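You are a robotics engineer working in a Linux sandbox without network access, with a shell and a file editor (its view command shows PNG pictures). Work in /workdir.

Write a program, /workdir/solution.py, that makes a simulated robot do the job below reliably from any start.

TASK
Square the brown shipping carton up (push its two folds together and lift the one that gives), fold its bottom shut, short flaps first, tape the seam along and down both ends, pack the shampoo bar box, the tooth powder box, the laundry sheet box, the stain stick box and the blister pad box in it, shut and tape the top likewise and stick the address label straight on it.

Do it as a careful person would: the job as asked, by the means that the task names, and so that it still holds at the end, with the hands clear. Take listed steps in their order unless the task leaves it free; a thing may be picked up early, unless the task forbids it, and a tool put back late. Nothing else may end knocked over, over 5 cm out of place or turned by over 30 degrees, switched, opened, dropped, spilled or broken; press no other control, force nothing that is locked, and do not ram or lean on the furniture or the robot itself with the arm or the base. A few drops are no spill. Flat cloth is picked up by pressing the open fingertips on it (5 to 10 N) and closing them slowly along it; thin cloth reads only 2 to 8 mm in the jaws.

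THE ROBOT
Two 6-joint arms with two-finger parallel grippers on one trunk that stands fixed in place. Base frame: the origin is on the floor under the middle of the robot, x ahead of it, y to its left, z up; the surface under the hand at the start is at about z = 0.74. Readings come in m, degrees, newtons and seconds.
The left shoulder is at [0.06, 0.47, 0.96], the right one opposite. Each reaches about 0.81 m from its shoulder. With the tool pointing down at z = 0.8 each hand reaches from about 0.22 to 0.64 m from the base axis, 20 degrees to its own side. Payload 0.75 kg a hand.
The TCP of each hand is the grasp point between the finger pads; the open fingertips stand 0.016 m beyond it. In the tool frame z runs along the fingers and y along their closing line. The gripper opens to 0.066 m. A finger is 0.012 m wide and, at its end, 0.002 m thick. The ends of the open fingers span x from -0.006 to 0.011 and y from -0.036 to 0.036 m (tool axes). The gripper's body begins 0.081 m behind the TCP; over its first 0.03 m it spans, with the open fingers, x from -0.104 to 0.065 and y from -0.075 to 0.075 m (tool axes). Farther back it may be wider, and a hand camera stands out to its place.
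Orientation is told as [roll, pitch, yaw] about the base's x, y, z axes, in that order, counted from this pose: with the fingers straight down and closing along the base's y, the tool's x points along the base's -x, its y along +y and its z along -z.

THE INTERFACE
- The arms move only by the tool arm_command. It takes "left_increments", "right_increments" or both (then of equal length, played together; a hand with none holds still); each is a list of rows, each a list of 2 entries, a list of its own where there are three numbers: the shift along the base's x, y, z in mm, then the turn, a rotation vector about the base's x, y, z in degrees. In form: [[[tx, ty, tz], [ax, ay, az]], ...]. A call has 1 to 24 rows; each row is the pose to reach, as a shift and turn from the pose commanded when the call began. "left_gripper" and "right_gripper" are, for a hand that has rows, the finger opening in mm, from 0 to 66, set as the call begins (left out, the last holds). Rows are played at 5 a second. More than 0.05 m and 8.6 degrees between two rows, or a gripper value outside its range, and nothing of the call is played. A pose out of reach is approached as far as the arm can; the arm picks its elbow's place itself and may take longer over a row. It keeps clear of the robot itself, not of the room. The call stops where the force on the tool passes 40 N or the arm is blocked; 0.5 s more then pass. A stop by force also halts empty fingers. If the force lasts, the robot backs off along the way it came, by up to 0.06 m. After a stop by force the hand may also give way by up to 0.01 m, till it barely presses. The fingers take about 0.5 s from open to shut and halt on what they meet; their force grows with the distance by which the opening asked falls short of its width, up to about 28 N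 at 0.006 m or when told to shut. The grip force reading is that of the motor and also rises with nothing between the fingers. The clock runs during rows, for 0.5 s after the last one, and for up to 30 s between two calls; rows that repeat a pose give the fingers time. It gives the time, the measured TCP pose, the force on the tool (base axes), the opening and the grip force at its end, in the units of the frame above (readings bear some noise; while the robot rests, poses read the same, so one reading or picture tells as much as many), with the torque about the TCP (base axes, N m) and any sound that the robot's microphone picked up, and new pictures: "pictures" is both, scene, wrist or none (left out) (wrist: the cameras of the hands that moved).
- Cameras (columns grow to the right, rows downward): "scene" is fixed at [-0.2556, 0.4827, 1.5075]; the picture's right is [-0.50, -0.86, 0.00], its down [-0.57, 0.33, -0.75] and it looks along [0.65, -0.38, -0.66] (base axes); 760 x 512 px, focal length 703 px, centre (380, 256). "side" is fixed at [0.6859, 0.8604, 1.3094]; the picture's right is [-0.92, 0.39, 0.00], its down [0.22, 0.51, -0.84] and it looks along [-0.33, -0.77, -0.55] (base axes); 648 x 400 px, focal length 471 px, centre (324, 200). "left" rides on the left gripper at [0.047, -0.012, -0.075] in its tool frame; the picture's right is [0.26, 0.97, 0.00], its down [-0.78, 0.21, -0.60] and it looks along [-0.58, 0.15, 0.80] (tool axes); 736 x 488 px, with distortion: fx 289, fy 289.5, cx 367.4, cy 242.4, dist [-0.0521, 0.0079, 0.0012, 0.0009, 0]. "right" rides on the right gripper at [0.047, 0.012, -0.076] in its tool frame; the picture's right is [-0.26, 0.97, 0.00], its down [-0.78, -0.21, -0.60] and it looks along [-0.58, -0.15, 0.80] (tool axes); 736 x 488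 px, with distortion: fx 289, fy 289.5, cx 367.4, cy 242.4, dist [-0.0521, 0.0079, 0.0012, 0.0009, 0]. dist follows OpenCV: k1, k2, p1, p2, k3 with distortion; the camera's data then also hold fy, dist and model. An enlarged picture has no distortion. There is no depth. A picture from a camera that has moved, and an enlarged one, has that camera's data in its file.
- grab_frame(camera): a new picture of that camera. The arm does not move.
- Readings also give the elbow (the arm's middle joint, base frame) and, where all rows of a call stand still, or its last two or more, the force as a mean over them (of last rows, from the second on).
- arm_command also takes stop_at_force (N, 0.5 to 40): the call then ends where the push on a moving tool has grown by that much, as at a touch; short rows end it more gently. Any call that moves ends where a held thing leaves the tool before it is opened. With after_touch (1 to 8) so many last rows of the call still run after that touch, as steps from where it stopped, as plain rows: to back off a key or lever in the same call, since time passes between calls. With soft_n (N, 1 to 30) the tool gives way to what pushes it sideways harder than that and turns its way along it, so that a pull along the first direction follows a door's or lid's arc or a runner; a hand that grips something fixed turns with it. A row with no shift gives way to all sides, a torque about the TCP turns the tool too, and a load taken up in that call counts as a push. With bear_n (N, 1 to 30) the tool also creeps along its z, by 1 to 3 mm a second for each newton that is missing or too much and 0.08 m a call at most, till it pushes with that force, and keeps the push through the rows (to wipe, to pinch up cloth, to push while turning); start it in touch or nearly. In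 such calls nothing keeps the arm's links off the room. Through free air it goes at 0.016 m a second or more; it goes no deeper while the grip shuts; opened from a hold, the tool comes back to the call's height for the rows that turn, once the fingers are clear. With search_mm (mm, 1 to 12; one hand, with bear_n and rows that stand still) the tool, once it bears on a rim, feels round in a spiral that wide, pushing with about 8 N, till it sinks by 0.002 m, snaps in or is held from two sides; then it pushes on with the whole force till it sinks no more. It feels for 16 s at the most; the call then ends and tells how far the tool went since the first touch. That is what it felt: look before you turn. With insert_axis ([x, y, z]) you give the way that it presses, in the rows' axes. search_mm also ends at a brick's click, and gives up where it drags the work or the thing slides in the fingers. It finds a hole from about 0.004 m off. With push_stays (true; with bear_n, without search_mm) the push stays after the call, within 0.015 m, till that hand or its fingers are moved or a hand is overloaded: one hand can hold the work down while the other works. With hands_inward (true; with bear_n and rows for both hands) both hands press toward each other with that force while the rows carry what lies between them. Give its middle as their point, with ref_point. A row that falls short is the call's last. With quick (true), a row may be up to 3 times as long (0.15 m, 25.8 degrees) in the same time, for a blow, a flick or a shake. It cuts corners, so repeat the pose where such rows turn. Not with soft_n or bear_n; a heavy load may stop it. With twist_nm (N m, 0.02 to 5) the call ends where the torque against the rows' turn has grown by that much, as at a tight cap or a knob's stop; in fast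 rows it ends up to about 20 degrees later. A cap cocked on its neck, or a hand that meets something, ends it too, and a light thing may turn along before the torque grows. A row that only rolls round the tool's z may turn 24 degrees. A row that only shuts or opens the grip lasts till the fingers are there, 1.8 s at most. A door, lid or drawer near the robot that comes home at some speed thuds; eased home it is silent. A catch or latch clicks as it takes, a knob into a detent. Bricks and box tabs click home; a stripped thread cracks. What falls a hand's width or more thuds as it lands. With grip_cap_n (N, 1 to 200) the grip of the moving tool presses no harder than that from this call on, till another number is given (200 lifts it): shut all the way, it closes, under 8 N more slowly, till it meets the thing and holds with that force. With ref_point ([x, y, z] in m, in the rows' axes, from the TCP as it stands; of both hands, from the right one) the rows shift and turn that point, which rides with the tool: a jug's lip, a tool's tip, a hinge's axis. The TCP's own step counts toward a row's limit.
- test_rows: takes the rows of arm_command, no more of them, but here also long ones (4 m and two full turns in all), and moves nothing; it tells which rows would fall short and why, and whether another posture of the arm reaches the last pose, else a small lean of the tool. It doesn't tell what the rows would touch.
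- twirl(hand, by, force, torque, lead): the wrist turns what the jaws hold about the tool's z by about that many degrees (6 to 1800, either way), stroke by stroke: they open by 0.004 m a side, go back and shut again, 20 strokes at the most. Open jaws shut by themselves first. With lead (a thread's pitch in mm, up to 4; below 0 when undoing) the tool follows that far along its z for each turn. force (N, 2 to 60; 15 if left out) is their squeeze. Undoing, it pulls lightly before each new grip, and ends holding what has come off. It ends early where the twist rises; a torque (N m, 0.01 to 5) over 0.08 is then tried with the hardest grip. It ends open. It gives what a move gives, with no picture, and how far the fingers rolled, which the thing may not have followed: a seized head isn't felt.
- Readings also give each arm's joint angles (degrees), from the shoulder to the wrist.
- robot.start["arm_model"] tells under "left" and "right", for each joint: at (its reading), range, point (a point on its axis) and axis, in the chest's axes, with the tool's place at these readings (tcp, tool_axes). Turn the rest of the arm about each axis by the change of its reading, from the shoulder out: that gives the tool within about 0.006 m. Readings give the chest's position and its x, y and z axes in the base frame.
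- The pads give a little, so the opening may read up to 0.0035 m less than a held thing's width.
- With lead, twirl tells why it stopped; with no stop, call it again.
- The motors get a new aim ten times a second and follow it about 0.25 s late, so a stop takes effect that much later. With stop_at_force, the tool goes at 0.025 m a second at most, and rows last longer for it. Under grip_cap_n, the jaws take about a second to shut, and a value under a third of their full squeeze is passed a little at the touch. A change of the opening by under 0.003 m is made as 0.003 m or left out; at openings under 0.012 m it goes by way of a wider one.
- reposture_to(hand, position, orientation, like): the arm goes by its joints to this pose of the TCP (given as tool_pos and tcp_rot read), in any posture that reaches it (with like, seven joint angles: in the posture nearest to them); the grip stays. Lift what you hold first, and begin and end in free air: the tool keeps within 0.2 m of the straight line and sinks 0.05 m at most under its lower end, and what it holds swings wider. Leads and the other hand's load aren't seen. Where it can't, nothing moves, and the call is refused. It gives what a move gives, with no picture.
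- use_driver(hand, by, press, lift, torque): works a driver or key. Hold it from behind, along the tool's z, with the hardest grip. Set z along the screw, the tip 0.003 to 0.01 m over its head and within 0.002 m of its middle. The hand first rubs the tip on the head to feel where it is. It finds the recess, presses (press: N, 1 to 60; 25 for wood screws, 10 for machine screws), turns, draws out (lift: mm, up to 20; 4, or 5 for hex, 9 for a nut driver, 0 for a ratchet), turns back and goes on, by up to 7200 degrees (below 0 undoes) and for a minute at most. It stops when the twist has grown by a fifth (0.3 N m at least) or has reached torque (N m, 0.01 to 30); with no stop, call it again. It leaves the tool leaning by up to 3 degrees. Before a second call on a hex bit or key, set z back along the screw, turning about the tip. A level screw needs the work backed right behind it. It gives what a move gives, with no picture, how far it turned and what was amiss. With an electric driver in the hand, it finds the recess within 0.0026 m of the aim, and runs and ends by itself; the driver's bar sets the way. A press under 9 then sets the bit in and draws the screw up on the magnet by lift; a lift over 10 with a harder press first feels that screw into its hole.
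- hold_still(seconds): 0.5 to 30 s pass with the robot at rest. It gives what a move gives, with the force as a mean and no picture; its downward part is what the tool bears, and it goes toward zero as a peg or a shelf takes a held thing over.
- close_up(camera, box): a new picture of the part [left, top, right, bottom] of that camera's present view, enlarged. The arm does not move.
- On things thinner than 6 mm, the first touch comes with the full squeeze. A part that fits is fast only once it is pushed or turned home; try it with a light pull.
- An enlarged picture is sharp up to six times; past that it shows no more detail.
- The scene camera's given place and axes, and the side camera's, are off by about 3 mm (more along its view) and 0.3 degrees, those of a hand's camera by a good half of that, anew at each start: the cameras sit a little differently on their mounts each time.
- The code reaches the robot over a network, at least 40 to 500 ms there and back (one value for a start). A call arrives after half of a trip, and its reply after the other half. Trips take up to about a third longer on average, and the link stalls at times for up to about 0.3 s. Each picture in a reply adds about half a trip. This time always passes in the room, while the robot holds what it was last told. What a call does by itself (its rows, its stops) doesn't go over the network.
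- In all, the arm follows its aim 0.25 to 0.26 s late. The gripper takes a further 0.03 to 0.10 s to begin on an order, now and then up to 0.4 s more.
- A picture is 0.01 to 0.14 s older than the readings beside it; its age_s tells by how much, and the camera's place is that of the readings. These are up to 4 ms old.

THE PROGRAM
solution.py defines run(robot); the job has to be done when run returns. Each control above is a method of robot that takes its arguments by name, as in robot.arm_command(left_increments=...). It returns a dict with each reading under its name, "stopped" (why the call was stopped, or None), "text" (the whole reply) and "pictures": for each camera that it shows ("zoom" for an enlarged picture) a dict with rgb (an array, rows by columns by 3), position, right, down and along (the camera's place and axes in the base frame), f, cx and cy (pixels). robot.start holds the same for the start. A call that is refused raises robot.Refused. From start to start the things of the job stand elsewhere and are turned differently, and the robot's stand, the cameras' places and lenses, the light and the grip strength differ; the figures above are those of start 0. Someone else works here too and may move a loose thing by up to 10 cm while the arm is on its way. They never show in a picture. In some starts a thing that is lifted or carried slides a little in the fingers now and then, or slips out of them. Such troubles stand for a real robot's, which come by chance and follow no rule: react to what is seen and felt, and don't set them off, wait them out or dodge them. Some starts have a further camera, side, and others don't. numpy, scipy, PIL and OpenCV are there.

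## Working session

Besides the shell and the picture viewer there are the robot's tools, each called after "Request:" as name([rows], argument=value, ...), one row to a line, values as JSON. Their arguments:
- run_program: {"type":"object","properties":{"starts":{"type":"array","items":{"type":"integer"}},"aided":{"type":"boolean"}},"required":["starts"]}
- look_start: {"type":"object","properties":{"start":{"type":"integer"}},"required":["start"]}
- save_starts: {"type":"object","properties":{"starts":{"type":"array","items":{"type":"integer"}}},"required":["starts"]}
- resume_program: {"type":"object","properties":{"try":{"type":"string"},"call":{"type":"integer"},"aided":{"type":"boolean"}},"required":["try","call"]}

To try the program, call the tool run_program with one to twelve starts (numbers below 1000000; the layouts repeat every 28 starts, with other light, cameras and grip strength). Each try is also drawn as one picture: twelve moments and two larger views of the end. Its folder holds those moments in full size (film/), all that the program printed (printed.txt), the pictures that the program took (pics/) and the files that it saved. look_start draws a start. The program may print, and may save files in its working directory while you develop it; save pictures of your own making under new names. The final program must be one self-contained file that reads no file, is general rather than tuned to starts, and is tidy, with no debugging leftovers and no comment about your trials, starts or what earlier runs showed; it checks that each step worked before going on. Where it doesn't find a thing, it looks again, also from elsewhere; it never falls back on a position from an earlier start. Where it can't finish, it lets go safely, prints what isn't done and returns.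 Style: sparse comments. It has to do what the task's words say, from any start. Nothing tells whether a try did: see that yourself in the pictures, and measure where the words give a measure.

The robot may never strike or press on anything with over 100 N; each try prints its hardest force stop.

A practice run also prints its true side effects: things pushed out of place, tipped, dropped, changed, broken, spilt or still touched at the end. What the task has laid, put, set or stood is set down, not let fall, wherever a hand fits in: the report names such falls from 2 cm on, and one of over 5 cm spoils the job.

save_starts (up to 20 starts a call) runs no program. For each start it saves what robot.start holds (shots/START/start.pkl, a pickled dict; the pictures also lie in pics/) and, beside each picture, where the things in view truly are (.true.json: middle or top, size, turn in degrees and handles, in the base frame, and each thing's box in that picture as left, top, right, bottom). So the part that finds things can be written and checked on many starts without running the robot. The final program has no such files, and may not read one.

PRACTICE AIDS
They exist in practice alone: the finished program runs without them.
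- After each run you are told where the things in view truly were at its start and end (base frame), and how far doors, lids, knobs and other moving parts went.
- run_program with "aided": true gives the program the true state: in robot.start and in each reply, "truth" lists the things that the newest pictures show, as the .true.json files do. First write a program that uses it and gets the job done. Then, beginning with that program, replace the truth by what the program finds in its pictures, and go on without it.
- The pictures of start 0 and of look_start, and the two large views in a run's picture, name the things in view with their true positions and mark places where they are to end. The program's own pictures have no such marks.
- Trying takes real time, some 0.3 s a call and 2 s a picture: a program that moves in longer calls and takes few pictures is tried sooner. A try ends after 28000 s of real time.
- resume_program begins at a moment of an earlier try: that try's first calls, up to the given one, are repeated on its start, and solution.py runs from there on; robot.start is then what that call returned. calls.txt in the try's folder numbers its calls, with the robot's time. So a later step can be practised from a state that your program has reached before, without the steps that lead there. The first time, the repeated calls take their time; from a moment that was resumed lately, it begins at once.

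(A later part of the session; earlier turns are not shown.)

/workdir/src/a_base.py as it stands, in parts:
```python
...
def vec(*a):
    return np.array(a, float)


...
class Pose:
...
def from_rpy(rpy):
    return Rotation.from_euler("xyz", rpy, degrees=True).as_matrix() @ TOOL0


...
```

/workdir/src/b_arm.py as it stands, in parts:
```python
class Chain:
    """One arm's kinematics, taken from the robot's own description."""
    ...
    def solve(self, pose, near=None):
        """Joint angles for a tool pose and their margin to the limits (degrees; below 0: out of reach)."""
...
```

```bash
cd /workdir; cat src/a_base.py src/b_arm.py exp/dev.py
```

```text
import numpy as np
import cv2
from scipy.optimize import least_squares, minimize
from scipy.spatial.transform import Rotation

X, Y, Z = np.eye(3)
TOOL0 = np.diag([-1.0, 1.0, -1.0])
HANDS = ("left", "right")


def vec(*a):
    return np.array(a, float)


def unit(v):
    v = np.asarray(v, float)
    return v / (np.linalg.norm(v) + 1e-12)


def norm(v):
    return float(np.linalg.norm(v))


def rot(axis, degrees):
    return Rotation.from_rotvec(unit(axis) * np.radians(degrees)).as_matrix()


def rotvec(R):
    return Rotation.from_matrix(R).as_rotvec(degrees=True)


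def from_rotvec(v):
    return Rotation.from_rotvec(np.array(v, float), degrees=True).as_matrix()


def wrap(a, period=360.0):
    return (a + period / 2) % period - period / 2


def heading(v):
    return float(np.degrees(np.arctan2(v[1], v[0])))


def toward(azimuth, dip=0.0):
    a, d = np.radians([azimuth, dip])
    return vec(np.cos(a) * np.cos(d), np.sin(a) * np.cos(d), -np.sin(d))


class Pose:
    def __init__(self, p, R=None):
        self.p = np.array(p, float)
        self.R = np.eye(3) if R is None else np.array(R, float)

    def __matmul__(self, o):
        if isinstance(o, Pose):
            return Pose(self.p + self.R @ o.p, self.R @ o.R)
        return np.asarray(o, float) @ self.R.T + self.p

    def inv(self):
        return Pose(-self.R.T @ self.p, self.R.T)

    def moved(self, d):
        return Pose(self.p + d, self.R)

    def turned(self, axis, degrees, about=None):
        R = rot(axis, degrees)
        c = self.p if about is None else np.asarray(about, float)
        return Pose(c + R @ (self.p - c), R @ self.R)

    def blend(self, o, s):
        return Pose(self.p + s * (o.p - self.p), from_rotvec(s * rotvec(o.R @ self.R.T)) @ self.R)

    def gap(self, o):
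        return norm(o.p - self.p), norm(rotvec(o.R @ self.R.T))


def aim(fingers, closing):
    """Tool axes with z along `fingers` and y as near to `closing` as can be."""
    z = unit(fingers)
    y = unit(np.asarray(closing, float) - z * np.dot(closing, z))
    return np.column_stack([np.cross(y, z), y, z])


def from_rpy(rpy):
    return Rotation.from_euler("xyz", rpy, degrees=True).as_matrix() @ TOOL0


def to_rpy(R):
    return Rotation.from_matrix(R @ TOOL0).as_euler("xyz", degrees=True)


class Chain:
    """One arm's kinematics, taken from the robot's own description."""

    def __init__(self, model, chest):
        keep = [0, 1, 3, 4, 5, 6]
        self.at = np.array(model["at"])[keep]
        self.range = np.array(model["range"])[keep]
        self.point = np.array(model["point"])[keep] + chest
        self.axis = np.array([unit(a) for a in np.array(model["axis"])[keep]])
        self.tool = Pose(np.array(model["tcp"]) + chest, Rotation.from_matrix(np.array(model["tool_axes"]).T).as_matrix())
        self.shoulder, elbow, wrist = self.point[1], self.point[2], self.point[4]
        self.upper, self.fore, self.hand = norm(elbow - self.shoulder), norm(wrist - elbow), norm(self.tool.p - wrist)
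        self.side = self.axis[0][2]
        self.crank = np.degrees(np.arccos((elbow - self.shoulder)[2] / self.upper))
        self.crank *= np.sign(np.dot(elbow - self.shoulder, toward(self.side * self.at[0])))
        self.crank -= self.at[1]

    def solve(self, pose, near=None):
        """Joint angles for a tool pose and their margin to the limits (degrees; below 0: out of reach)."""
        w = pose.p - self.hand * pose.R[:, 2] - self.shoulder
        azimuth, d = heading(w), norm(w)
        c = (d * d - self.upper ** 2 - self.fore ** 2) / (2 * self.upper * self.fore)
        bend = np.degrees(np.arccos(np.clip(c, -1, 1)))
        lean = np.degrees(np.arctan2(np.hypot(w[0], w[1]), w[2]))
        lean -= np.degrees(np.arctan2(self.fore * np.sin(np.radians(bend)), self.upper + self.fore * np.cos(np.radians(bend))))
        local = (rot(Z, azimuth) @ rot(Y, lean + bend)).T @ pose.R
        b = np.degrees(np.arccos(np.clip(local[2, 2], -1, 1)))
        a = heading(local[:, 2])
        best = None
        for roll, pitch in ((a, b), (wrap(a + 180), -b)):
            spin = heading(((rot(Z, roll) @ rot(Y, pitch)).T @ local)[:, 0])
            q = vec(self.side * azimuth, lean - self.crank, bend + self.crank, self.side * roll, pitch, self.side * spin)
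            if near is not None:
                q[[3, 5]] = near[[3, 5]] + wrap(q[[3, 5]] - near[[3, 5]])
            cost = abs(q[3]) if near is None else np.abs(q - near)[3:].sum()
            if best is None or cost < best[0]:
                best = cost, q
        q = best[1]
        margin = min((q - self.range[:, 0]).min(), (self.range[:, 1] - q).min(), (self.upper + self.fore - d) * 1000)
        return q, margin

    def forward(self, q):
        T = Pose(vec(0, 0, 0))
        for k in range(6):
            T = T @ Pose(vec(0, 0, 0)).turned(self.axis[k], q[k] - self.at[k], self.point[k])
        return T @ self.tool


import json, pickle, time
T0 = time.time()
LOG = open('log.txt', 'w')
def log(*a):
    print(*a, file=LOG, flush=True)
np.set_printoptions(precision=4, suppress=True, linewidth=200)


ARM_MODEL = {'left': {'at': [12.17, -8.67, 0.0, 103.68, 0.07, 85.8, 12.03], 'range': [[-175.0, 175.0], [-104.0, 70.0], [0.0, 0.0], [2.0, 178.0], [-175.0, 175.0], [-105.0, 126.0], [-175.0, 175.0]], 'point': [[0.06, 0.47, -0.048], [0.06, 0.47, 0.0], [0.06, 0.47, 0.0], [0.0733, 0.4671, 0.3055], [0.2681, 0.4251, 0.2881], [0.3655, 0.4041, 0.2794], [0.364, 0.4043, 0.1747]], 'axis': [[0.0, 0.0, -1.0], [0.2109, 0.9775, 0.0], [0.0, 0.0, 0.0], [0.2109, 0.9775, 0.0], [-0.9738, 0.2101, 0.0872], [0.2108, 0.9775, -0.0012], [0.014, -0.0018, 0.9999]], 'slides': [False, False, False, False, False, False, False], 'tcp': [0.3627, 0.4045, 0.0797], 'tool_axes': [[-0.9999, 0.0017, 0.0132], [0.0017, 1.0, 0.0018], [-0.0132, 0.0018, -0.9999]]}, 'right': {'at': [56.16, 36.85, 0.0, 46.53, 0.05, 97.69, 55.86], 'range': [[-175.0, 175.0], [-104.0, 70.0], [0.0, 0.0], [2.0, 178.0], [-175.0, 175.0], [-105.0, 126.0], [-175.0, 175.0]], 'point': [[0.06, -0.47, -0.0481], [0.06, -0.47, 0.0], [0.06, -0.47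, 0.0], [0.1867, -0.281, 0.2044], [0.2973, -0.116, 0.2274], [0.3526, -0.0335, 0.239], [0.3515, -0.035, 0.1342]], 'axis': [[0.0, 0.0, 1.0], [-0.8306, 0.5568, 0.0], [0.0, 0.0, 0.0], [-0.8306, 0.5568, 0.0], [0.5531, 0.8251, 0.1153], [-0.8307, 0.5567, 0.0008], [-0.011, -0.015, -0.9998]], 'slides': [False, False, False, False, False, False, False], 'tcp': [0.3505, -0.0365, 0.0392], 'tool_axes': [[-0.9999, -0.0045, 0.0103], [-0.0047, 0.9999, -0.015], [-0.0103, -0.015, -0.9998]]}}


LAYOUTS = {0: [-0.26, 0.48, 1.51], 1: [0.11, 1.27, 2.07], 2: [-0.04, 0.58, 1.73], 3: [0.04, 1.01, 1.65], 4: [0.13, 0.43, 1.66], 5: [0.12, 1.05, 1.7], 6: [0.34, 0.76, 1.49], 7: [-0.44, -0.71, 1.77], 8: [0.35, -0.58, 1.67], 9: [0.5, 0.89, 1.54], 10: [0.86, 1.16, 1.67], 11: [0.75, 0.91, 1.9], 12: [0.16, 0.5, 1.71], 13: [0.32, 0.78, 1.42], 14: [0.24, 0.76, 1.47], 15: [0.21, 0.94, 1.38], 16: [-0.01, 1.51, 1.87], 17: [0.19, 0.57, 1.73], 18: [0.08, -0.73, 1.54], 19: [0.33, -0.48, 1.72], 20: [0.14, 0.85, 1.39], 21: [-0.03, 1.41, 1.94], 22: [0.17, -0.74, 1.52], 23: [-0.56, -0.65, 1.73], 24: [-0.14, -0.66, 1.67], 25: [0.82, -0.57, 1.59], 26: [0.02, 0.6, 1.63], 27: [0.31, 1.0, 1.43]}


def layout(robot):
    p = robot.start['pictures']['scene']['position']
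    return min(LAYOUTS, key=lambda k: norm(p - LAYOUTS[k]))


class Dev:
    def __init__(s, robot):
        s.r = robot
        s.last = robot.start
        s.n = 0
        s.rec = []
        s.cmd = {h: s.pose(h) for h in HANDS}
        s.truth = {}
        s.take(robot.start)
        s.cams = robot.start.get('pictures') or {}
        s.chain = {h: Chain(ARM_MODEL[h], vec(0, 0, 0.96)) for h in HANDS}

    def take(s, r):
        for t in r.get('truth') or []:
            s.truth[t['name'].replace('brown shipping carton', 'C').strip()] = t
        if 'left_tool_pos' in r:
            s.last = r
        return r

    def pose(s, h):
        return Pose(s.last[h + '_tool_pos'], from_rpy(s.last[h + '_tcp_rot']))

    def show(s, tag='', hands=HANDS):
        r = s.last
        out = '[%d] %s t=%.1f rt=%.0f %s' % (s.n, tag, r['t'], time.time() - T0, r.get('stopped') or '')
        for h in hands:
            p = s.pose(h)
            out += '\n     %s p=%s d=%s dr=%s F=%s w=%.4f g=%.1f q=%s' % (h[0], p.p, np.round((p.p - s.cmd[h].p) * 1000, 1), np.round(rotvec(p.R @ s.cmd[h].R.T), 1), r[h + '_ft_force'], r[h + '_gripper_width'], r[h + '_grip_force'], np.round(np.delete(r[h + '_joint angles'], 2)).astype(int))
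        extra = [l for l in r['text'].split('\n') if not l.startswith(('left_', 'right_', 'chest', 't:')) and 'joints allow' not in l and not l.startswith('stop')]
        if extra: out += '\n     ' + ' | '.join(extra)[:200]
        log(out)

    def go(s, left=None, right=None, step=0.03, turn=7.0, lg=None, rg=None, hold=0, tag='', quiet=False, **kw):
        paths = {h: ([p] if isinstance(p, Pose) else list(p)) for h, p in (('left', left), ('right', right)) if p is not None}
        for h, g in (('left', lg), ('right', rg)):
            if g is not None and h not in paths: paths[h] = [s.cmd[h]]
        n = max(len(p) for p in paths.values())
        for h in paths: paths[h] = [s.cmd[h]] + paths[h] + [paths[h][-1]] * (n - len(paths[h]))
        rows = {h: [] for h in paths}
        for k in range(n):
            m = max(1, *[int(np.ceil(max(p[k].gap(p[k + 1])[0] / step, p[k].gap(p[k + 1])[1] / turn) - 1e-6)) for p in paths.values()])
            for h, p in paths.items(): rows[h] += [p[k].blend(p[k + 1], (i + 1) / m) for i in range(m)]
        for h in rows: rows[h] += [rows[h][-1]] * hold
        N = len(next(iter(rows.values())))
        pics = kw.pop('pictures', None)
        for a in range(0, N, 24):
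            args = dict(kw)
            if pics and a + 24 >= N: args['pictures'] = pics
            for h in rows:
                c = s.cmd[h]
                args[h + '_increments'] = [[((p.p - c.p) * 1000).tolist(), rotvec(p.R @ c.R.T).tolist()] for p in rows[h][a:a + 24]]
            if lg is not None and a == 0: args['left_gripper'] = lg
            if rg is not None and a == 0: args['right_gripper'] = rg
            r = s.take(s.r.arm_command(**args)); s.n += 1
            for h in rows: s.cmd[h] = rows[h][a:a + 24][-1]
            s.rec.append(dict(cmd={h: (s.cmd[h].p, s.cmd[h].R) for h in HANDS}, rows={h: [(p.p, p.R) for p in rows[h][a:a + 24]] for h in rows}, r={k: v for k, v in r.items() if k != 'pictures'}))
            if r['stopped']:
                s.show(tag, list(rows))
                for h in rows: s.cmd[h] = s.pose(h)
                return r
        if not quiet: s.show(tag, list(rows))
        return r

    def settle(s, left=None, right=None, n=1, **kw):
        for _ in range(n):
            a = {}
            for h, p in (('left', left), ('right', right)):
                if p is not None:
                    m = s.pose(h); c = s.cmd[h]
                    a[h] = Pose(c.p + p.p - m.p, p.R @ m.R.T @ c.R)
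            r = s.go(**a, **kw)
        return r

    def grab(s, cam):
        s.n += 1
        return s.take(s.r.grab_frame(camera=cam))

    def zoom(s, cam, c, half):
        p = s.cams[cam]
        d = np.array(c) - p['position']; z = d @ p['along']
        u, v = p['cx'] + p['f'] * (d @ p['right']) / z, p['cy'] + p['f'] * (d @ p['down']) / z
        H, W = p['rgb'].shape[:2]
        hh = p['f'] * half / z; hw = hh * W / H
        s.n += 1
        return s.take(s.r.close_up(camera=cam, box=[int(max(0, u - hw)), int(max(0, v - hh)), int(min(W, u + hw)), int(min(H, v + hh))]))

    def parts(s):
        log('     parts:', {k[2:].replace(' flap', '').replace('bottom', 'b').replace('top', 't'): t['now'] for k, t in sorted(s.truth.items()) if 'now' in t}, {k: (t.get('centre', t.get('top')), t['yaw'], t.get('tilt')) for k, t in s.truth.items() if k in ('C', 'red tape gun')})

    def q(s, h):
        return np.delete(s.last[h + '_joint angles'], 2)

    def best(s, h, poses):
        c = [(s.chain[h].solve(p), p) for p in poses]
        (q, m), p = max(c, key=lambda c: min(c[0][1], 20) - 0.05 * np.abs(c[0][0] - s.q(h)).sum())
        log('best', np.round(q), round(m))
        return p

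    def touch(s, hands, depth=0.012):
        """lower until contact; returns contact readings"""
        s.go(**{h: s.cmd[h].moved(-depth * Z) for h in hands}, step=0.004, tag='touch')
        return {h: s.pose(h) for h in hands}

    def jump(s, h, poses, tag='jump', flip=None):
        """joint-space move to the best of the poses"""
        c = []
        for p in ([poses] if isinstance(poses, Pose) else poses):
            q, m = s.chain[h].solve(p)
            q2 = q.copy(); q2[3] = wrap(q[3] + 180); q2[5] = wrap(q[5] + 180); q2[4] = -q[4]
            for k in (q, q2):
                k, m = s.chain[h].solve(p, k)
                if flip is None or flip == (k[4] < 0): c.append((min(m, 30) - 0.05 * np.abs(k - s.q(h)).sum(), m, k, p))
        _, m, q, p = max(c, key=lambda c: c[0])
        s.take(s.r.reposture_to(hand=h, position=p.p.tolist(), orientation=to_rpy(p.R).tolist(), like=np.insert(q, 2, 0).tolist())); s.n += 1
        s.cmd[h] = p
        s.show(tag + ' margin %d' % m, [h])
        return p
```

```bash
cd /workdir; cat exp/e3.py; cat exp/e4.py; cat tools/mock.py tools/pics.py tools/lg.sh tools/tri.py; ls runs/011_start11 runs/011_start11/pics; cat runs/011_start11/log.txt | tail -40
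```

```text
def at(tip,R,y=0): return Pose(tip-R@vec(0,y,0.016),R)
def run(robot):
    d=Dev(robot); log(time.strftime('%H:%M:%S'))
    C=d.truth['C']; c0=vec(*C['centre'][:2],0.74); e=toward(C['yaw']); a=np.cross(Z,e)
    fl=c0-0.12*e; h=c0+0.12*e; fr=h+0.168*e
    def tool(sign,dip):
        z=sign*e*np.cos(np.radians(dip))-Z*np.sin(np.radians(dip))
        return aim(z,np.cross(z,-a))
    if c0[1]<0.12:
        RL=tool(1,88); RR=tool(-1,80)
        d.go(left=at(fl-0.075*e+0.1*Z,RL),right=at(fr+0.02*e+0.1*Z,RR),tag='over',lg=0,rg=0,quiet=True)
        L=at(fl-0.075*e+0.02*Z,RL); R=at(fr+0.02*e+0.02*Z,RR)
        d.go(left=L,right=R,tag='near',step=0.02,quiet=True)
        d.settle(left=L.moved(-0.012*Z),right=R.moved(-0.012*Z),tag='low',quiet=True)
        t=d.touch(HANDS,0.016)
        dz=(t['right']@vec(0,0,0.016))[2]-0.74; log('dz',dz)
        d.go(left=d.cmd['left'].moved(0.003*Z),right=d.cmd['right'].moved(0.012*Z),tag='up')
        d.settle(right=at(fr+0.01*e+(dz+0.003)*Z,RR),tag='up')
        d.settle(right=at(fr-0.055*e+(dz+0.003)*Z,RR),tag='shift',step=0.01)
        d.settle(right=at(fr-0.04*e+(dz+0.003)*Z,RR),tag='shift',step=0.01)
        R=at(fr-0.04*e+(dz+0.002)*Z,tool(-1,52))
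        d.settle(right=R,tag='tilt',step=0.01,turn=4,n=2)
        R=R.moved(-0.025*e)
        d.settle(right=R,tag='in',step=0.01)
        for k in range(8):
            err=R.p-d.pose('right').p; err-=e*(err@e)
            d.go(left=d.cmd['left'].moved(0.002*e),right=d.cmd['right'].moved(-0.007*e+0.7*err),tag='in',step=0.005,pictures='scene')
            d.parts()
            if d.last['stopped'] or d.truth['C left wall']['now']>10: break
        d.zoom('scene',c0+0.05*Z,0.2)
    else:
        z=toward(heading(a)+35,38)
        p=c0+0.095*e-0.137*a
        R=d.jump('right',[Pose(p+0.18*Z,aim(z,Z)),Pose(p+0.18*Z,aim(z,-Z))],flip=False).R
        y=0.033*(-np.sign(R[2,1]))
        log(to_rpy(R),y)
        d.go(right=at(p-0.02*a+0.1*Z,R,y),tag='over')
        d.go(right=at(p-0.02*a+0.02*Z,R,y),tag='near',step=0.02)
        d.settle(right=at(p-0.02*a+0.008*Z,R,y),tag='near')
        z0=d.touch(['right'],0.018)['right'].p[2]
        P=at(p-0.02*a,R,y); P.p[2]=z0+0.0055
        d.go(right=d.cmd['right'].moved(0.014*Z),tag='up')
        d.settle(right=P,n=2,tag='hover')
        d.grab('right')
        for k in range(8):
            P=P.moved(0.011*a)
            d.settle(right=P,tag='in',step=0.005,pictures='both' if k%2 else 'scene'); d.parts()
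        d.zoom('scene',c0+0.05*Z,0.2)
def calib(d):
    C=d.truth['C']; c0=vec(*C['centre'][:2],0.74); e=toward(C['yaw']); mid=c0+0.085*e
    rng=np.random.default_rng(5)
    cam={'left':(vec(.047,-.012,-.075),unit([-.58,.15,.8])),'right':(vec(.047,.012,-.076),unit([-.58,-.15,.8]))}
    def sample(h):
        sg=1 if h=='left' else -1
        while True:
            p=vec(rng.uniform(0.27,0.52),mid[1]+sg*rng.uniform(0.14,0.3),rng.uniform(0.9,1.1))
            z=toward(heading(mid-p)+rng.uniform(-40,40),rng.uniform(35,100))
            R=rot(z,rng.uniform(-70,70))@aim(z,np.cross(Z,toward(heading(mid-p))))
            P=Pose(p,R); v=R.T@(mid-P@cam[h][0])
            if unit(v)@unit(cam[h][1]+vec(0.25,0,0.2))<0.93: continue
            q=d.q(h); ok=True
            for s in np.linspace(0,1,20):
                q2,m=d.chain[h].solve(d.cmd[h].blend(P,s),q)
                if m<12 and s>0.2 or q2[4]<20: ok=False;break
                q=q2
            if ok: return P
    for k in range(12):
        d.go(left=sample('left'),right=sample('right'),pictures='wrist',quiet=True,step=0.04,turn=8)
        for j in range(2):
            d.go(**{h:Pose(d.cmd[h].p+rng.normal(0,0.012,3),from_rotvec(rng.normal(0,2,3))@d.cmd[h].R) for h in HANDS},quiet=True,step=0.01)
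    pickle.dump(d.rec,open('rec.pkl','wb'))
def gun(d):
    G=d.truth['red tape gun']; g=Pose([*G['centre'][:2],0.769],rot(Z,G['yaw']))
    P=Pose(g@vec(-0.055,-0.019,-0.008),aim(-Z,-g.R[:,1]))
    d.jump('right',P.moved(0.15*Z),flip=False)
    d.settle(right=P.moved(0.05*Z),pictures='wrist')
    d.settle(right=P,step=0.01,pictures='wrist')
    d.go(rg=0,hold=3,pictures='wrist')
    d.go(right=d.cmd['right'].moved(0.12*Z),step=0.015,pictures='both'); log(d.truth['red tape gun'])
    d.zoom('scene',g.p+0.1*Z,0.15); log(d.truth['red tape gun'])
    T=Pose([0.5,-0.05,1.05],aim(toward(55),toward(55+90)))
    d.go(right=[d.cmd['right'].moved(0.1*Z),Pose([0.42,-0.2,1.05],aim(-Z,toward(-130))),Pose([0.42,-0.2,1.05],aim(-Z,toward(145)))],quiet=True)
    d.go(right=T,pictures='both',turn=5); log(d.truth['red tape gun'])
    d.zoom('scene',T.p-0.1*Z,0.15); d.zoom('side',T.p-0.1*Z,0.15);log(d.truth['red tape gun'])
def run(robot):
    d=Dev(robot); log(time.strftime('%H:%M:%S'))
    (gun if layout(robot)==23 else calib)(d)
    log(time.strftime('%H:%M:%S'))
"""Kinematic dry run of solution.py: python3 tools/mock.py START"""
import sys,pickle,json,glob,os,numpy as np
src=open('/workdir/solution.py').read()
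os.makedirs('/tmp/mock',exist_ok=True); os.chdir('/tmp/mock')
G={'__name__':'sol'}; exec(compile(src,'solution.py','exec'),G)
Pose,Chain,from_rpy,to_rpy,from_rotvec,HANDS=[G[k] for k in 'Pose Chain from_rpy to_rpy from_rotvec HANDS'.split()]
class Mock:
    class Refused(Exception): pass
    def __init__(s,n):
        s.start=pickle.load(open(f'/workdir/shots/{n}/start.pkl','rb'))
        th={}
        for f in glob.glob(f'/workdir/shots/{n}/pics/*.true.json'):
            for t in json.load(open(f))['things']: th[t['name']]=t
        if os.path.exists('/workdir/tools/guns.json'):
            g=json.load(open('/workdir/tools/guns.json')).get(str(n))
            if g: th['red tape gun']=g
        s.start['truth']=list(th.values())
        s.ch={h:Chain(s.start['arm_model'][h],np.array([0,0,.96])) for h in HANDS}
        s.q={h:s.ch[h].at.copy() for h in HANDS}; s.p={h:s.ch[h].tool for h in HANDS}
        s.w={h:0.066 for h in HANDS}; s.t=0; s.n=0
    def reply(s,pics=False):
        r=dict(s.start); r['t']=s.t; r['text']=''
        for h in HANDS:
            r[h+'_tool_pos']=s.p[h].p.tolist(); r[h+'_tcp_rot']=to_rpy(s.p[h].R).tolist(); r[h+'_joint angles']=np.insert(s.q[h],2,0).tolist(); r[h+'_gripper_width']=s.w[h]
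        r['pictures']=dict(s.start['pictures'],zoom=s.start['pictures']['scene'])
        return r
    def check(s,h,p,q,m,k):
        msg=[]
        if m<1: msg.append('limit %.0f q=%s'%(m,np.round(q)))
        if np.abs(q-s.q[h]).max()>25: msg.append('jump %s->%s'%(np.round(s.q[h]),np.round(q)))
        body=p@np.array([[x,y,z] for x,z in((-0.03,-0.081),(0.03,-0.081),(0.03,-0.13),(-0.03,-0.13)) for y in(-0.075,0.075)]+[[-0.104,y,z] for y in(-0.03,0.03) for z in(-0.081,-0.13)]+[[0.065,0,-0.081],[0.04,0,-0.2],[-0.04,0,-0.2],[0,0.04,-0.2],[0,-0.04,-0.2]])
        if body[:,2].min()<0.745: msg.append('table %.3f'%body[:,2].min())
        if ((body[:,0]<0.185)&(body[:,2]<0.845)).any(): msg.append('platform')
        if msg and (s.n,h) not in s.said: s.said.add((s.n,h)); print('call',s.n,'row',k,h,msg)
    said=set()
    def arm_command(s,**a):
        s.n+=1
        for h in HANDS:
            rows=a.get(h+'_increments')
            if rows is None: continue
            assert 1<=len(rows)<=24
            c=s.p[h]
            for k,(d,r) in enumerate(rows):
                p=Pose(c.p+np.array(d)/1000,from_rotvec(r)@c.R)
                g=s.p[h].gap(p)
                assert a.get('quick') or (g[0]<0.0501 and g[1]<24.1),(s.n,g)
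                q,m=s.ch[h].solve(p,s.q[h]); s.check(h,p,q,m,k); s.q[h]=q; s.p[h]=p
            if a.get(h+'_gripper') is not None: s.w[h]=a[h+'_gripper']/1000
            n=len(rows)
        s.t+=0.2*n+0.7
        return s.reply()
    def reposture_to(s,hand,position,orientation,like=None):
        s.n+=1; p=Pose(position,from_rpy(orientation))
        q,m=s.ch[hand].solve(p,None if like is None else np.delete(like,2)); s.q[hand]=q; s.check(hand,p,q,m,0); s.p[hand]=p; s.t+=3
        return s.reply()
    def grab_frame(s,**a): s.n+=1; return s.reply()
    def close_up(s,**a): s.n+=1; return s.reply()
    def hold_still(s,seconds): s.n+=1; s.t+=seconds; return s.reply()
for n in sys.argv[1:]:
    m=Mock(int(n)); m.said=set(); G['run'](m); print('start',n,'calls',m.n,'t %.0f'%m.t)
import sys,glob,os; sys.path.insert(0,'/workdir/tools')
from mont import *
# usage: pics.py run cols scale [pattern ...]
run=sys.argv[1]
if run=='last': run=sorted(glob.glob('/workdir/runs/*'),key=lambda p:int(os.path.basename(p).split('_')[0]))[-1]
elif not os.path.isdir(run): run=glob.glob('/workdir/runs/%03d_*'%int(run))[0]
pats=sys.argv[4:] or ['*']
f=[]
for p in pats: f+=[x for x in sorted(glob.glob(f'{run}/pics/{p}.png')+glob.glob(f'{run}/{p}.png')+glob.glob(f'{run}/{p}.jpg')) if ('/000_' not in x or p.startswith('000')) and not x.endswith('film.png') and x not in f]
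print(run,[os.path.basename(x) for x in f])
mont(f,'/workdir/view/m.png',int(sys.argv[2]),float(sys.argv[3]))
#!/bin/bash
# lg.sh nruns tail
cd /workdir; for r in $(ls -d runs/* | sort -V | tail -${1:-1}); do echo $r; tail -3 $r/printed.txt; cut -c1-300 $r/log.txt | sed -e "s/'[a-z]* [bt]': -*0.[01],* *//g" -e 's/ w=.*//' -e "s/'red tape.*//" -e 's/  */ /g' | tail -${2:-30} ; done
import json,numpy as np
def cam(f): return {k:np.array(v) if isinstance(v,list) else v for k,v in json.load(open(f)).items()}
def ray(c,u,v):
    d=c['along']+c['right']*(u-c['cx'])/c['f']+c['down']*(v-c['cy'])/c['f']; return c['position'],d/np.linalg.norm(d)
def onz(c,u,v,z):
    o,d=ray(c,u,v); return o+d*(z-o[2])/d[2]
def tri(*rs):
    A=sum(np.eye(3)-np.outer(d,d) for o,d in rs); b=sum((np.eye(3)-np.outer(d,d))@o for o,d in rs); return np.linalg.solve(A,b)
np.set_printoptions(precision=4,suppress=True)
runs/011_start11:
calls.txt
film
film.png
log.txt
pics
printed.txt
solution.py

runs/011_start11/pics:
000_left.json
000_left.png
000_right.json
000_right.png
000_scene.json
000_scene.png
000_side.json
000_side.png
010_right.json
010_right.png
011_scene.json
011_scene.png
012_right.json
012_right.png
012_scene.json
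012_scene.png
013_scene.json
013_scene.png
014_right.json
014_right.png
014_scene.json
014_scene.png
015_scene.json
015_scene.png
016_right.json
016_right.png
016_scene.json
016_scene.png
017_scene.json
017_scene.png
018_right.json
018_right.png
018_scene.json
018_scene.png
019_zoom.json
019_zoom.png
     r p=[0.3656 0.0572 0.8967] d=[ -0.4  -2.8 -23.3] dr=[-2.1  0.9 -0.3] F=[3.5, 10.4, -4.1] w=0.0659 g=0.0 q=[ 68  34  86 -61  30 -10]
[-52.   0. 125.] 0.033
[2] over t=3.4 rt=9 
     r p=[0.3518 0.0631 0.8712] d=[-0.5 -1.3 -4.7] dr=[-0.5  0.2 -0.4] F=[0.4, 2.0, 2.7] w=0.0659 g=0.1 q=[ 70  37  88 -72  29   3]
[3] near t=4.9 rt=13 
     r p=[0.3499 0.0599 0.7893] d=[-2.4 -4.5 -6.6] dr=[-0.9  0.3 -0.3] F=[-1.0, -3.6, 3.4] w=0.0659 g=0.0 q=[ 70  46  89 -90  27  23]
[4] near t=5.8 rt=15 
     r p=[0.3494 0.065  0.7816] d=[-5.3 -3.9 -8.8] dr=[-1.2  0.6  0.2] F=[-3.0, -6.1, 4.7] w=0.0659 g=0.1 q=[ 70  48  88 -93  26  26]
[5] touch t=7.5 rt=20 
     r p=[0.3514 0.0709 0.779 ] d=[-3.3  2.   6.6] dr=[-0.4 -0.6  0.9] F=[-7.7, -14.5, 19.1] w=0.0650 g=0.1 q=[ 70  49  87 -97  27  29]
[6] up t=8.4 rt=23 
     r p=[0.3513 0.0701 0.7792] d=[-3.4  1.2 -7.2] dr=[-0.3  0.2  0.2] F=[1.4, 4.9, 2.1] w=0.0651 g=0.0 q=[ 70  49  86 -95  26  28]
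[7] hover t=9.3 rt=25 
     r p=[0.3498 0.0654 0.7791] d=[ -5.9   2.1 -12.6] dr=[-0.6  0.4  0.7] F=[2.5, 7.9, -2.5] w=0.0654 g=0.1 q=[ 70  48  87 -93  26  26]
[8] hover t=10.2 rt=27 
     r p=[0.3502 0.0623 0.7792] d=[ -8.1   0.  -17.9] dr=[-1.3  0.8  0.7] F=[2.3, 6.1, -3.0] w=0.0659 g=0.0 q=[ 70  48  88 -92  27  26]
[10] in t=11.8 rt=34 
     r p=[0.3688 0.0558 0.7822] d=[ -2.6  -8.6 -20.2] dr=[-2.1  0.8 -0.1] F=[-2.1, -3.2, -1.8] w=0.0659 g=0.1 q=[ 68  48  87 -92  26  24]
     parts: {'back b': 0.0, 'back t': 0.0, 'back wall': 178.0, 'front b': 0.0, 'front t': 0.0, 'left b': 0.0, 'left wall': 2.0, 'right b': -0.0} {'C': ([0.503, 0.155, 0.742], -90.0, 0), 'red tape gun': ([0.517, -0.241, 0.769], 10.0, 0)}
[11] in t=13.2 rt=40 
     r p=[0.3742 0.0682 0.7945] d=[ -2.7  -4.8 -10.2] dr=[-1.1  0.6 -0.2] F=[-3.7, -6.5, 4.7] w=0.0659 g=0.2 q=[ 68  48  85 -91  25  23]
     parts: {'back b': -0.2, 'back t': 0.0, 'back wall': 178.0, 'front b': 0.0, 'front t': 0.1, 'left b': 0.0, 'left wall': 2.0, 'right b': -0.0} {'C': ([0.505, 0.156, 0.742], -90.0, 0), 'red tape gun': ([0.517, -0.241, 0.769], 10.0, 0)}
[12] in t=14.8 rt=46 
     r p=[0.3821 0.0698 0.7917] d=[-5.9  0.5 -3. ] dr=[-0.7  0.1  0.5] F=[-4.9, -6.5, 6.9] w=0.0656 g=0.1 q=[ 67  48  84 -91  24  21]
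     parts: {'back b': 0.5, 'back t': 0.0, 'back wall': 178.0, 'front b': 0.0, 'front t': 0.1, 'left b': 0.0, 'left wall': 2.0, 'right b': -0.1} {'C': ([0.507, 0.156, 0.742], -91.0, 0), 'red tape gun': ([0.517, -0.241, 0.769], 10.0, 0)}
[13] in t=16.5 rt=55 
     r p=[0.388  0.0728 0.7915] d=[-14.2   8.9   4. ] dr=[ 0.1 -0.4  1.5] F=[-5.6, -5.4, 10.3] w=0.0653 g=0.1 q=[ 66  49  82 -91  23  20]
     parts: {'back b': 0.5, 'back t': 0.0, 'back wall': 178.0, 'front b': 0.0, 'front t': 0.1, 'left b': 0.0, 'left wall': 2.0, 'right b': -0.1} {'C': ([0.513, 0.159, 0.742], -91.0, 0), 'red tape gun': ([0.517, -0.241, 0.769], 10.0, 0)}
[14] in t=18.3 rt=66 
     r p=[0.3994 0.0727 0.7908] d=[-22.1  17.2  10.3] dr=[ 1.  -0.5  2.6] F=[-7.7, -5.1, 14.1] w=0.0648 g=0.0 q=[ 65  50  81 -89  22  18]
     parts: {'back b': 0.5, 'back t': 0.0, 'back wall': 178.0, 'front b': 0.0, 'front t': 0.1, 'left b': 0.0, 'left wall': 2.0, 'right b': -0.1} {'C': ([0.524, 0.16, 0.742], -90.0, 0), 'red tape gun': ([0.517, -0.241, 0.769], 10.0, 0)}
[15] in t=20.1 rt=75 
     r p=[0.4175 0.0703 0.7906] d=[-22.9  23.1  16.4] dr=[ 1.6 -0.8  2.9] F=[-8.3, -4.2, 16.9] w=0.0643 g=0.0 q=[ 63  51  78 -86  22  14]
     parts: {'back b': 0.6, 'back t': 0.0, 'back wall': 178.0, 'front b': 0.0, 'front t': 0.1, 'left b': 0.0, 'left wall': 2.0, 'right b': -0.2} {'C': ([0.539, 0.16, 0.742], -89.0, 0), 'red tape gun': ([0.517, -0.241, 0.769], 10.0, 0)}
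[16] in t=21.6 rt=83 
     r p=[0.4268 0.0693 0.7902] d=[-25.5  28.   22.1] dr=[ 1.9 -1.2  3.4] F=[-11.3, -6.7, 22.1] w=0.0643 g=0.0 q=[ 62  52  77 -85  21  11]
     parts: {'back b': 0.8, 'back t': 0.0, 'back wall': 178.0, 'front b': 0.0, 'front t': 0.1, 'left b': 0.0, 'left wall': 2.0, 'right b': -0.3} {'C': ([0.547, 0.161, 0.742], -88.0, 0), 'red tape gun': ([0.517, -0.241, 0.769], 10.0, 0)}
[17] in t=23.1 rt=93 
     r p=[0.441  0.0683 0.7899] d=[-24.8  31.8  27.5] dr=[ 2.2 -1.5  3.4] F=[-11.1, -5.5, 23.6] w=0.0638 g=0.1 q=[ 61  53  75 -82  20   7]
     parts: {'back b': 1.0, 'back t': 0.0, 'back wall': 178.0, 'front b': 0.0, 'front t': 0.1, 'left b': 0.0, 'left wall': 2.0, 'right b': -0.5} {'C': ([0.569, 0.147, 0.742], -94.0, 0), 'red tape gun': ([0.517, -0.241, 0.769], 10.0, 0)}
```

View /workdir/start0/pics/000_scene.png

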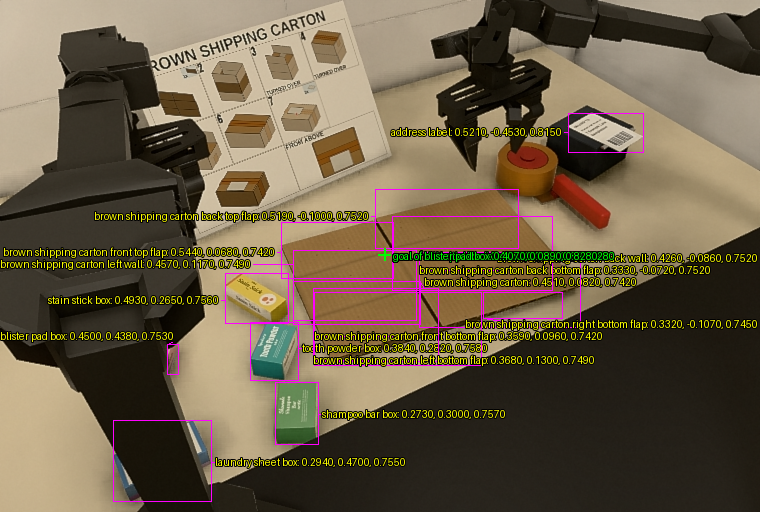

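View /workdir/start0/pics/000_side.png

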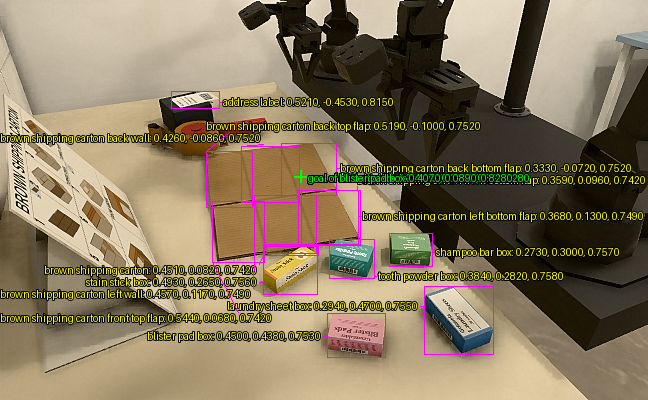

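```bash
cd /workdir; cat > tools/an1.py <<'E'
import sys,pickle,numpy as np
exec(open('/workdir/src/a_base.py').read()); exec(open('/workdir/src/b_arm.py').read())
np.set_printoptions(precision=2,suppress=True,linewidth=220)
for n in (11,):
    rec=pickle.load(open(f'/workdir/runs/012_start{n}/rec.pkl','rb'))
    st=pickle.load(open(f'/workdir/shots/{n}/start.pkl','rb'))
    print(rec[0]['r'].keys()); print(rec[0]['r']['text'][:1500])
    for h in ('right',):
        ch=Chain(st['arm_model'][h],vec(0,0,.96)); qp=ch.at.copy()
        for c in rec:
            r=c['r']; q=np.delete(r[h+'_joint angles'],2)
            qc,_=ch.solve(Pose(*c['cmd'][h]),q)
            qm,_=ch.solve(Pose(r[h+'_tool_pos'],from_rpy(r[h+'_tcp_rot'])),q)
            rows=c['rows'][h]
            ql=ch.solve(Pose(*rows[-2]),q)[0] if len(rows)>1 else qp
            print(len(rows),'q',np.round(q),'last',qc-ql,'err',qm-qc,'rd',qm-q)
            qp=qc
E
python3 tools/an1.py
```

```text
dict_keys(['stopped', 'text', 't', 'left_tool_pos', 'left_tcp_rot', 'left_ft_force', 'left_ft_torque', 'left_gripper_width', 'left_grip_force', 'left_joint angles', 'left_elbow', 'right_tool_pos', 'right_tcp_rot', 'right_ft_force', 'right_ft_torque', 'right_gripper_width', 'right_grip_force', 'right_joint angles', 'right_elbow', "left joints allow a turn about the tool's z of", "right joints allow a turn about the tool's z of", 'chest position', 'chest axes', 'truth'])
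t: 2.9
left_tool_pos: [0.4687, 0.3395, 0.9993]
left_tcp_rot: [-31.4, -43.6, -59.6]
left_ft_force: [-8.2, -1.2, -1.4]
left_ft_torque: [0.11, -0.06, 0.01]
left_gripper_width: 0.0659
left_grip_force: 0.1
left_joint angles: [-3.1, 19.6, 0.0, 89.8, 49.6, 88.7, -85.2]
left_elbow: [0.2169, 0.478, 1.2229]
right_tool_pos: [0.3705, -0.0782, 0.9048]
right_tcp_rot: [2.6, -11.5, 86.1]
right_ft_force: [6.7, 8.2, 0.1]
right_ft_torque: [-0.15, 0.09, 0.04]
right_gripper_width: 0.0659
right_grip_force: 0.2
right_joint angles: [48.0, 27.2, 0.0, 82.1, 10.2, 63.6, -42.4]
right_elbow: [0.187, -0.329, 1.2]
left joints allow a turn about the tool's z of: [90.0, -260.0]
right joints allow a turn about the tool's z of: [210.0, -130.0]
chest position: [-0.0, 0.0001, 0.9602]
chest axes: [[1.0, 0.0, 0.0], [0.0, 1.0, 0.0], [0.0, 0.0, 1.0]]
11 q [ 48.  27.  82.  10.  64. -42.] last [-1.07  0.06  1.87  1.83 -2.02 -9.93] err [-0.36  1.35 -1.36  1.01  2.29 -0.72] rd [-0.03 -0.    0.02  0.01 -0.04  0.02]
3 q [ 48.  26.  87.  11.  60. -42.] last [ 0.01 -0.55  1.56  0.31 -1.34  0.08] err [-0.41  1.59 -1.49  0.98  2.41 -0.99] rd [ 0.06  0.02  0.05 -0.03 -0.07  0.03]
3 q [ 50.  23.  91.   9.  56. -39.] last [ 0.84 -0.74  1.22 -0.99 -0.93  1.42] err [-0.76  1.11 -0.92  1.79  1.95 -1.87] rd [-0.03 -0.07  0.    0.03 -0.05  0.03]
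8 q [ 52.   2.  91.  -0.  67. -33.] last [ 0.35 -2.01 -1.01 -1.1   1.82  0.56] err [-0.99  1.25 -0.62  1.98  1.35 -1.77] rd [-0.06 -0.05  0.08  0.02 -0.05  0.01]
3 q [ 50.   2.  87.   5.  73. -36.] last [-1.03 -0.18 -1.01  1.99  2.   -1.42] err [-0.46  1.55 -1.35  1.27  2.04 -0.95] rd [ 0.01 -0.04  0.12 -0.   -0.13 -0.01]
2 q [ 50.   2.  85.   5.  75. -37.] last [-0.01  0.28 -1.09 -0.28  1.01 -0.21] err [-0.62  1.01 -1.2   1.53  2.04 -0.66] rd [ 0.02 -0.04  0.01 -0.01 -0.02  0.06]
5 q [  22.   -6.  131.   78.   33. -118.] last [ -6.18   3.34   6.25  29.46   1.11 -32.1 ] err [-0.39 -0.98 -1.36 -5.49  2.03  4.93] rd [ 0.04 -0.02 -0.    0.16 -0.02 -0.06]
2 q [  24.   -5.  133.   83.   30. -122.] last [ 1.07 -0.16  0.83  2.4  -1.75 -2.22] err [-1.03 -0.49 -1.24 -5.34  2.49  5.13] rd [ 0.02  0.02  0.01  0.12 -0.09 -0.05]
3 q [  23.   -1.  132.   91.   30. -130.] last [-0.33  1.71 -0.8   2.53  0.42 -2.34] err [-0.37 -1.04 -0.29 -5.12  1.28  4.96] rd [ 0.02 -0.07  0.08  0.02  0.02  0.  ]
7 q [ 35.  33.  43.  12.  92. -15.] last [  0.73  10.69 -21.77  -1.15  16.61   6.6 ] err [-0.61 -0.09 -0.12  1.52  0.6  -0.22] rd [-0.03 -0.1   0.12  0.04 -0.12  0.  ]
2 q [ 34.  37.  35.  16.  95. -14.] last [-0.77  1.77 -3.33  2.03  1.11 -0.1 ] err [-0.2   0.91 -1.94  1.    1.79  0.47] rd [ 0.02 -0.04  0.17  0.07 -0.17  0.05]
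3 q [ 31.  35.  36.  18.  95. -19.] last [-0.75 -1.21  0.77  0.66 -0.09 -1.61] err [-0.32  3.12 -3.95  1.1   2.78  0.76] rd [ 0.    0.02 -0.06  0.06  0.01  0.06]
8 q [34. 13. 94. 40. 50. 13.] last [ 0.77 -1.63  5.32  3.73 -5.36  3.01] err [-0.22  0.5  -0.14 -0.19  0.37  0.33] rd [ 0.   -0.02  0.   -0.03 -0.04 -0.03]
4 q [36. 14. 86. 37. 55. 14.] last [ 0.5   0.67 -2.32 -0.82  1.58  0.33] err [-0.13 -0.88  1.    0.67 -0.42  0.11] rd [ 0.05 -0.06  0.05 -0.05 -0.06 -0.  ]
2 q [37. 13. 90. 41. 50. 14.] last [ 0.57 -1.3   2.43  2.03 -2.75 -0.3 ] err [-0.26  0.84 -0.34  0.06  0.37  0.28] rd [ 0.01 -0.09  0.15  0.01 -0.17  0.08]
11 q [ 47.  12.  71.   2. 100. -21.] last [ 1.91 -0.69  0.06 -3.92  2.58 -4.01] err [-0.97  1.7  -1.65  1.66  1.6  -0.39] rd [-0.02 -0.02 -0.01 -0.01 -0.06 -0.02]
3 q [ 48.  11.  70.  -0.  95. -21.] last [ 0.23  0.38 -0.32 -0.58 -1.61  0.13] err [-0.7   0.42 -1.44  1.36  1.61 -0.64] rd [ 0.04 -0.05  0.06 -0.03 -0.09  0.07]
4 q [ 48.  11.  71.   0.  95. -20.] last [-0.04 -0.54  0.32  0.02 -0.04  0.3 ] err [-0.63  1.87 -2.42  1.45  1.82 -0.9 ] rd [-0.05 -0.06  0.13  0.04 -0.09 -0.  ]
14 q [ 65.  -6. 100. -12.  51.  30.] last [ 1.75 -0.45  1.49 -3.06 -2.63  5.48] err [-0.79  0.46 -0.73  1.67  0.54 -1.87] rd [-0.04 -0.01 -0.07  0.01 -0.06  0.01]
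2 q [ 65.  -6.  97. -10.  51.  31.] last [-0.35  0.67 -1.59  1.35  0.03 -0.1 ] err [ 0.01 -0.62  0.02  0.8   0.62 -1.06] rd [ 0.05  0.03  0.   -0.15  0.07  0.17]
3 q [ 68.  -6.  99. -13.  47.  32.] last [ 1.3  -0.14  0.54 -1.06 -1.09  0.62] err [-0.59 -0.09 -0.36  1.72  0.5  -1.69] rd [ 0.06  0.01 -0.02 -0.18  0.02  0.2 ]
7 q [38. 14. 93. 26. 55.  3.] last [-3.57  4.4  -2.9   3.42  2.93 -2.26] err [-0.23 -0.74  0.78  0.46  0.11 -0.26] rd [-0.    0.05 -0.03 -0.01 -0.07  0.08]
2 q [40. 18. 89. 23. 57.  9.] last [ 0.72  1.51 -2.07 -1.69  1.42  3.15] err [-0.51 -0.72  0.83  1.13  0.07 -0.74] rd [ 0.    0.04 -0.02  0.06 -0.09  0.02]
3 q [42. 18. 86. 19. 58. 16.] last [ 0.8  -0.41 -1.03 -1.41  0.39  2.16] err [-0.43  0.67  0.82  0.87 -0.02 -0.39] rd [ 0.06  0.02 -0.01 -0.04 -0.01  0.16]
6 q [ 33.  13. 106.  62.  33. -71.] last [ -2.03   0.7    2.32  12.92  -0.61 -20.28] err [-0.29  0.15 -0.53 -0.29  1.75  0.42] rd [ 0.02  0.04  0.07  0.14  0.02 -0.11]
3 q [ 30.  16. 100.  61.  40. -68.] last [-1.    1.07 -2.37 -0.46  2.4   0.96] err [-0.22 -0.51  0.45  0.14  1.13  0.18] rd [ 0.06  0.    0.08  0.17 -0.03 -0.08]
3 q [ 32.  14. 104.  61.  36. -68.] last [ 0.97 -1.11  1.53 -0.21 -1.67  0.21] err [-0.8   1.   -0.57  0.31  2.12  0.01] rd [-0.01  0.01  0.01  0.09  0.07  0.  ]
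8 q [23.  8. 86. 35. 66. -6.] last [-1.34  0.2  -3.32 -1.26  4.71  5.84] err [-0.29  1.08 -0.19  1.01  0.79 -0.27] rd [-0.04  0.03 -0.02  0.1  -0.02  0.01]
2 q [24.  8. 84. 32. 66. -2.] last [ 0.56 -0.05 -1.11 -1.38  0.1   1.93] err [-0.45  0.97  0.37  1.05  0.61 -0.14] rd [-0.   -0.13  0.16 -0.   -0.07 -0.01]
3 q [21.  8. 84. 36. 65. -7.] last [-1.02 -0.14  0.41  1.49 -0.31 -1.62] err [-0.37  1.21 -0.94  0.48  1.17  0.35] rd [ 0.01 -0.01 -0.03  0.03  0.01  0.05]
14 q [  30.   13.   96.   11.   54. -102.] last [ 0.9   0.07  2.01 -2.28 -3.05 -5.8 ] err [-0.45  0.23 -2.51  0.46  4.31 -0.12] rd [-0.    0.06 -0.1   0.07  0.07 -0.  ]
3 q [  31.   19.   89.   11.   58. -102.] last [ 0.21  1.81 -2.65  0.06  1.74  0.  ] err [-0.46  0.28 -1.54  0.36  3.34 -0.4 ] rd [-0.06 -0.02 -0.04  0.05  0.05  0.01]
2 q [  31.   22.   82.    9.   63. -103.] last [-0.04  1.68 -3.35 -0.95  2.4  -0.79] err [-0.3   0.34 -1.42  0.51  3.15 -0.19] rd [-0.   -0.06  0.08  0.06 -0.08 -0.  ]
10 q [ 56.   4. 109. -16.  30.   9.] last [ 3.64 -0.55  0.78 -9.   -0.17 17.8 ] err [-0.69  0.14 -0.22  4.18  0.38 -4.1 ] rd [-0.06 -0.08  0.07  0.13 -0.06 -0.13]
3 q [ 53.   7. 102. -10.  35.  -0.] last [-0.88  1.29 -2.73  2.22  1.84 -3.16] err [-0.39 -0.75  0.49  2.69  0.41 -2.87] rd [ 0.06  0.03  0.04 -0.04 -0.06  0.06]
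2 q [ 53.   7. 103. -11.  33.  -1.] last [-0.18 -0.46  0.76 -0.61 -1.32 -0.12] err [-0.4   0.29 -0.57  3.43  0.91 -3.3 ] rd [ 0.01  0.04  0.   -0.   -0.1   0.08]
```

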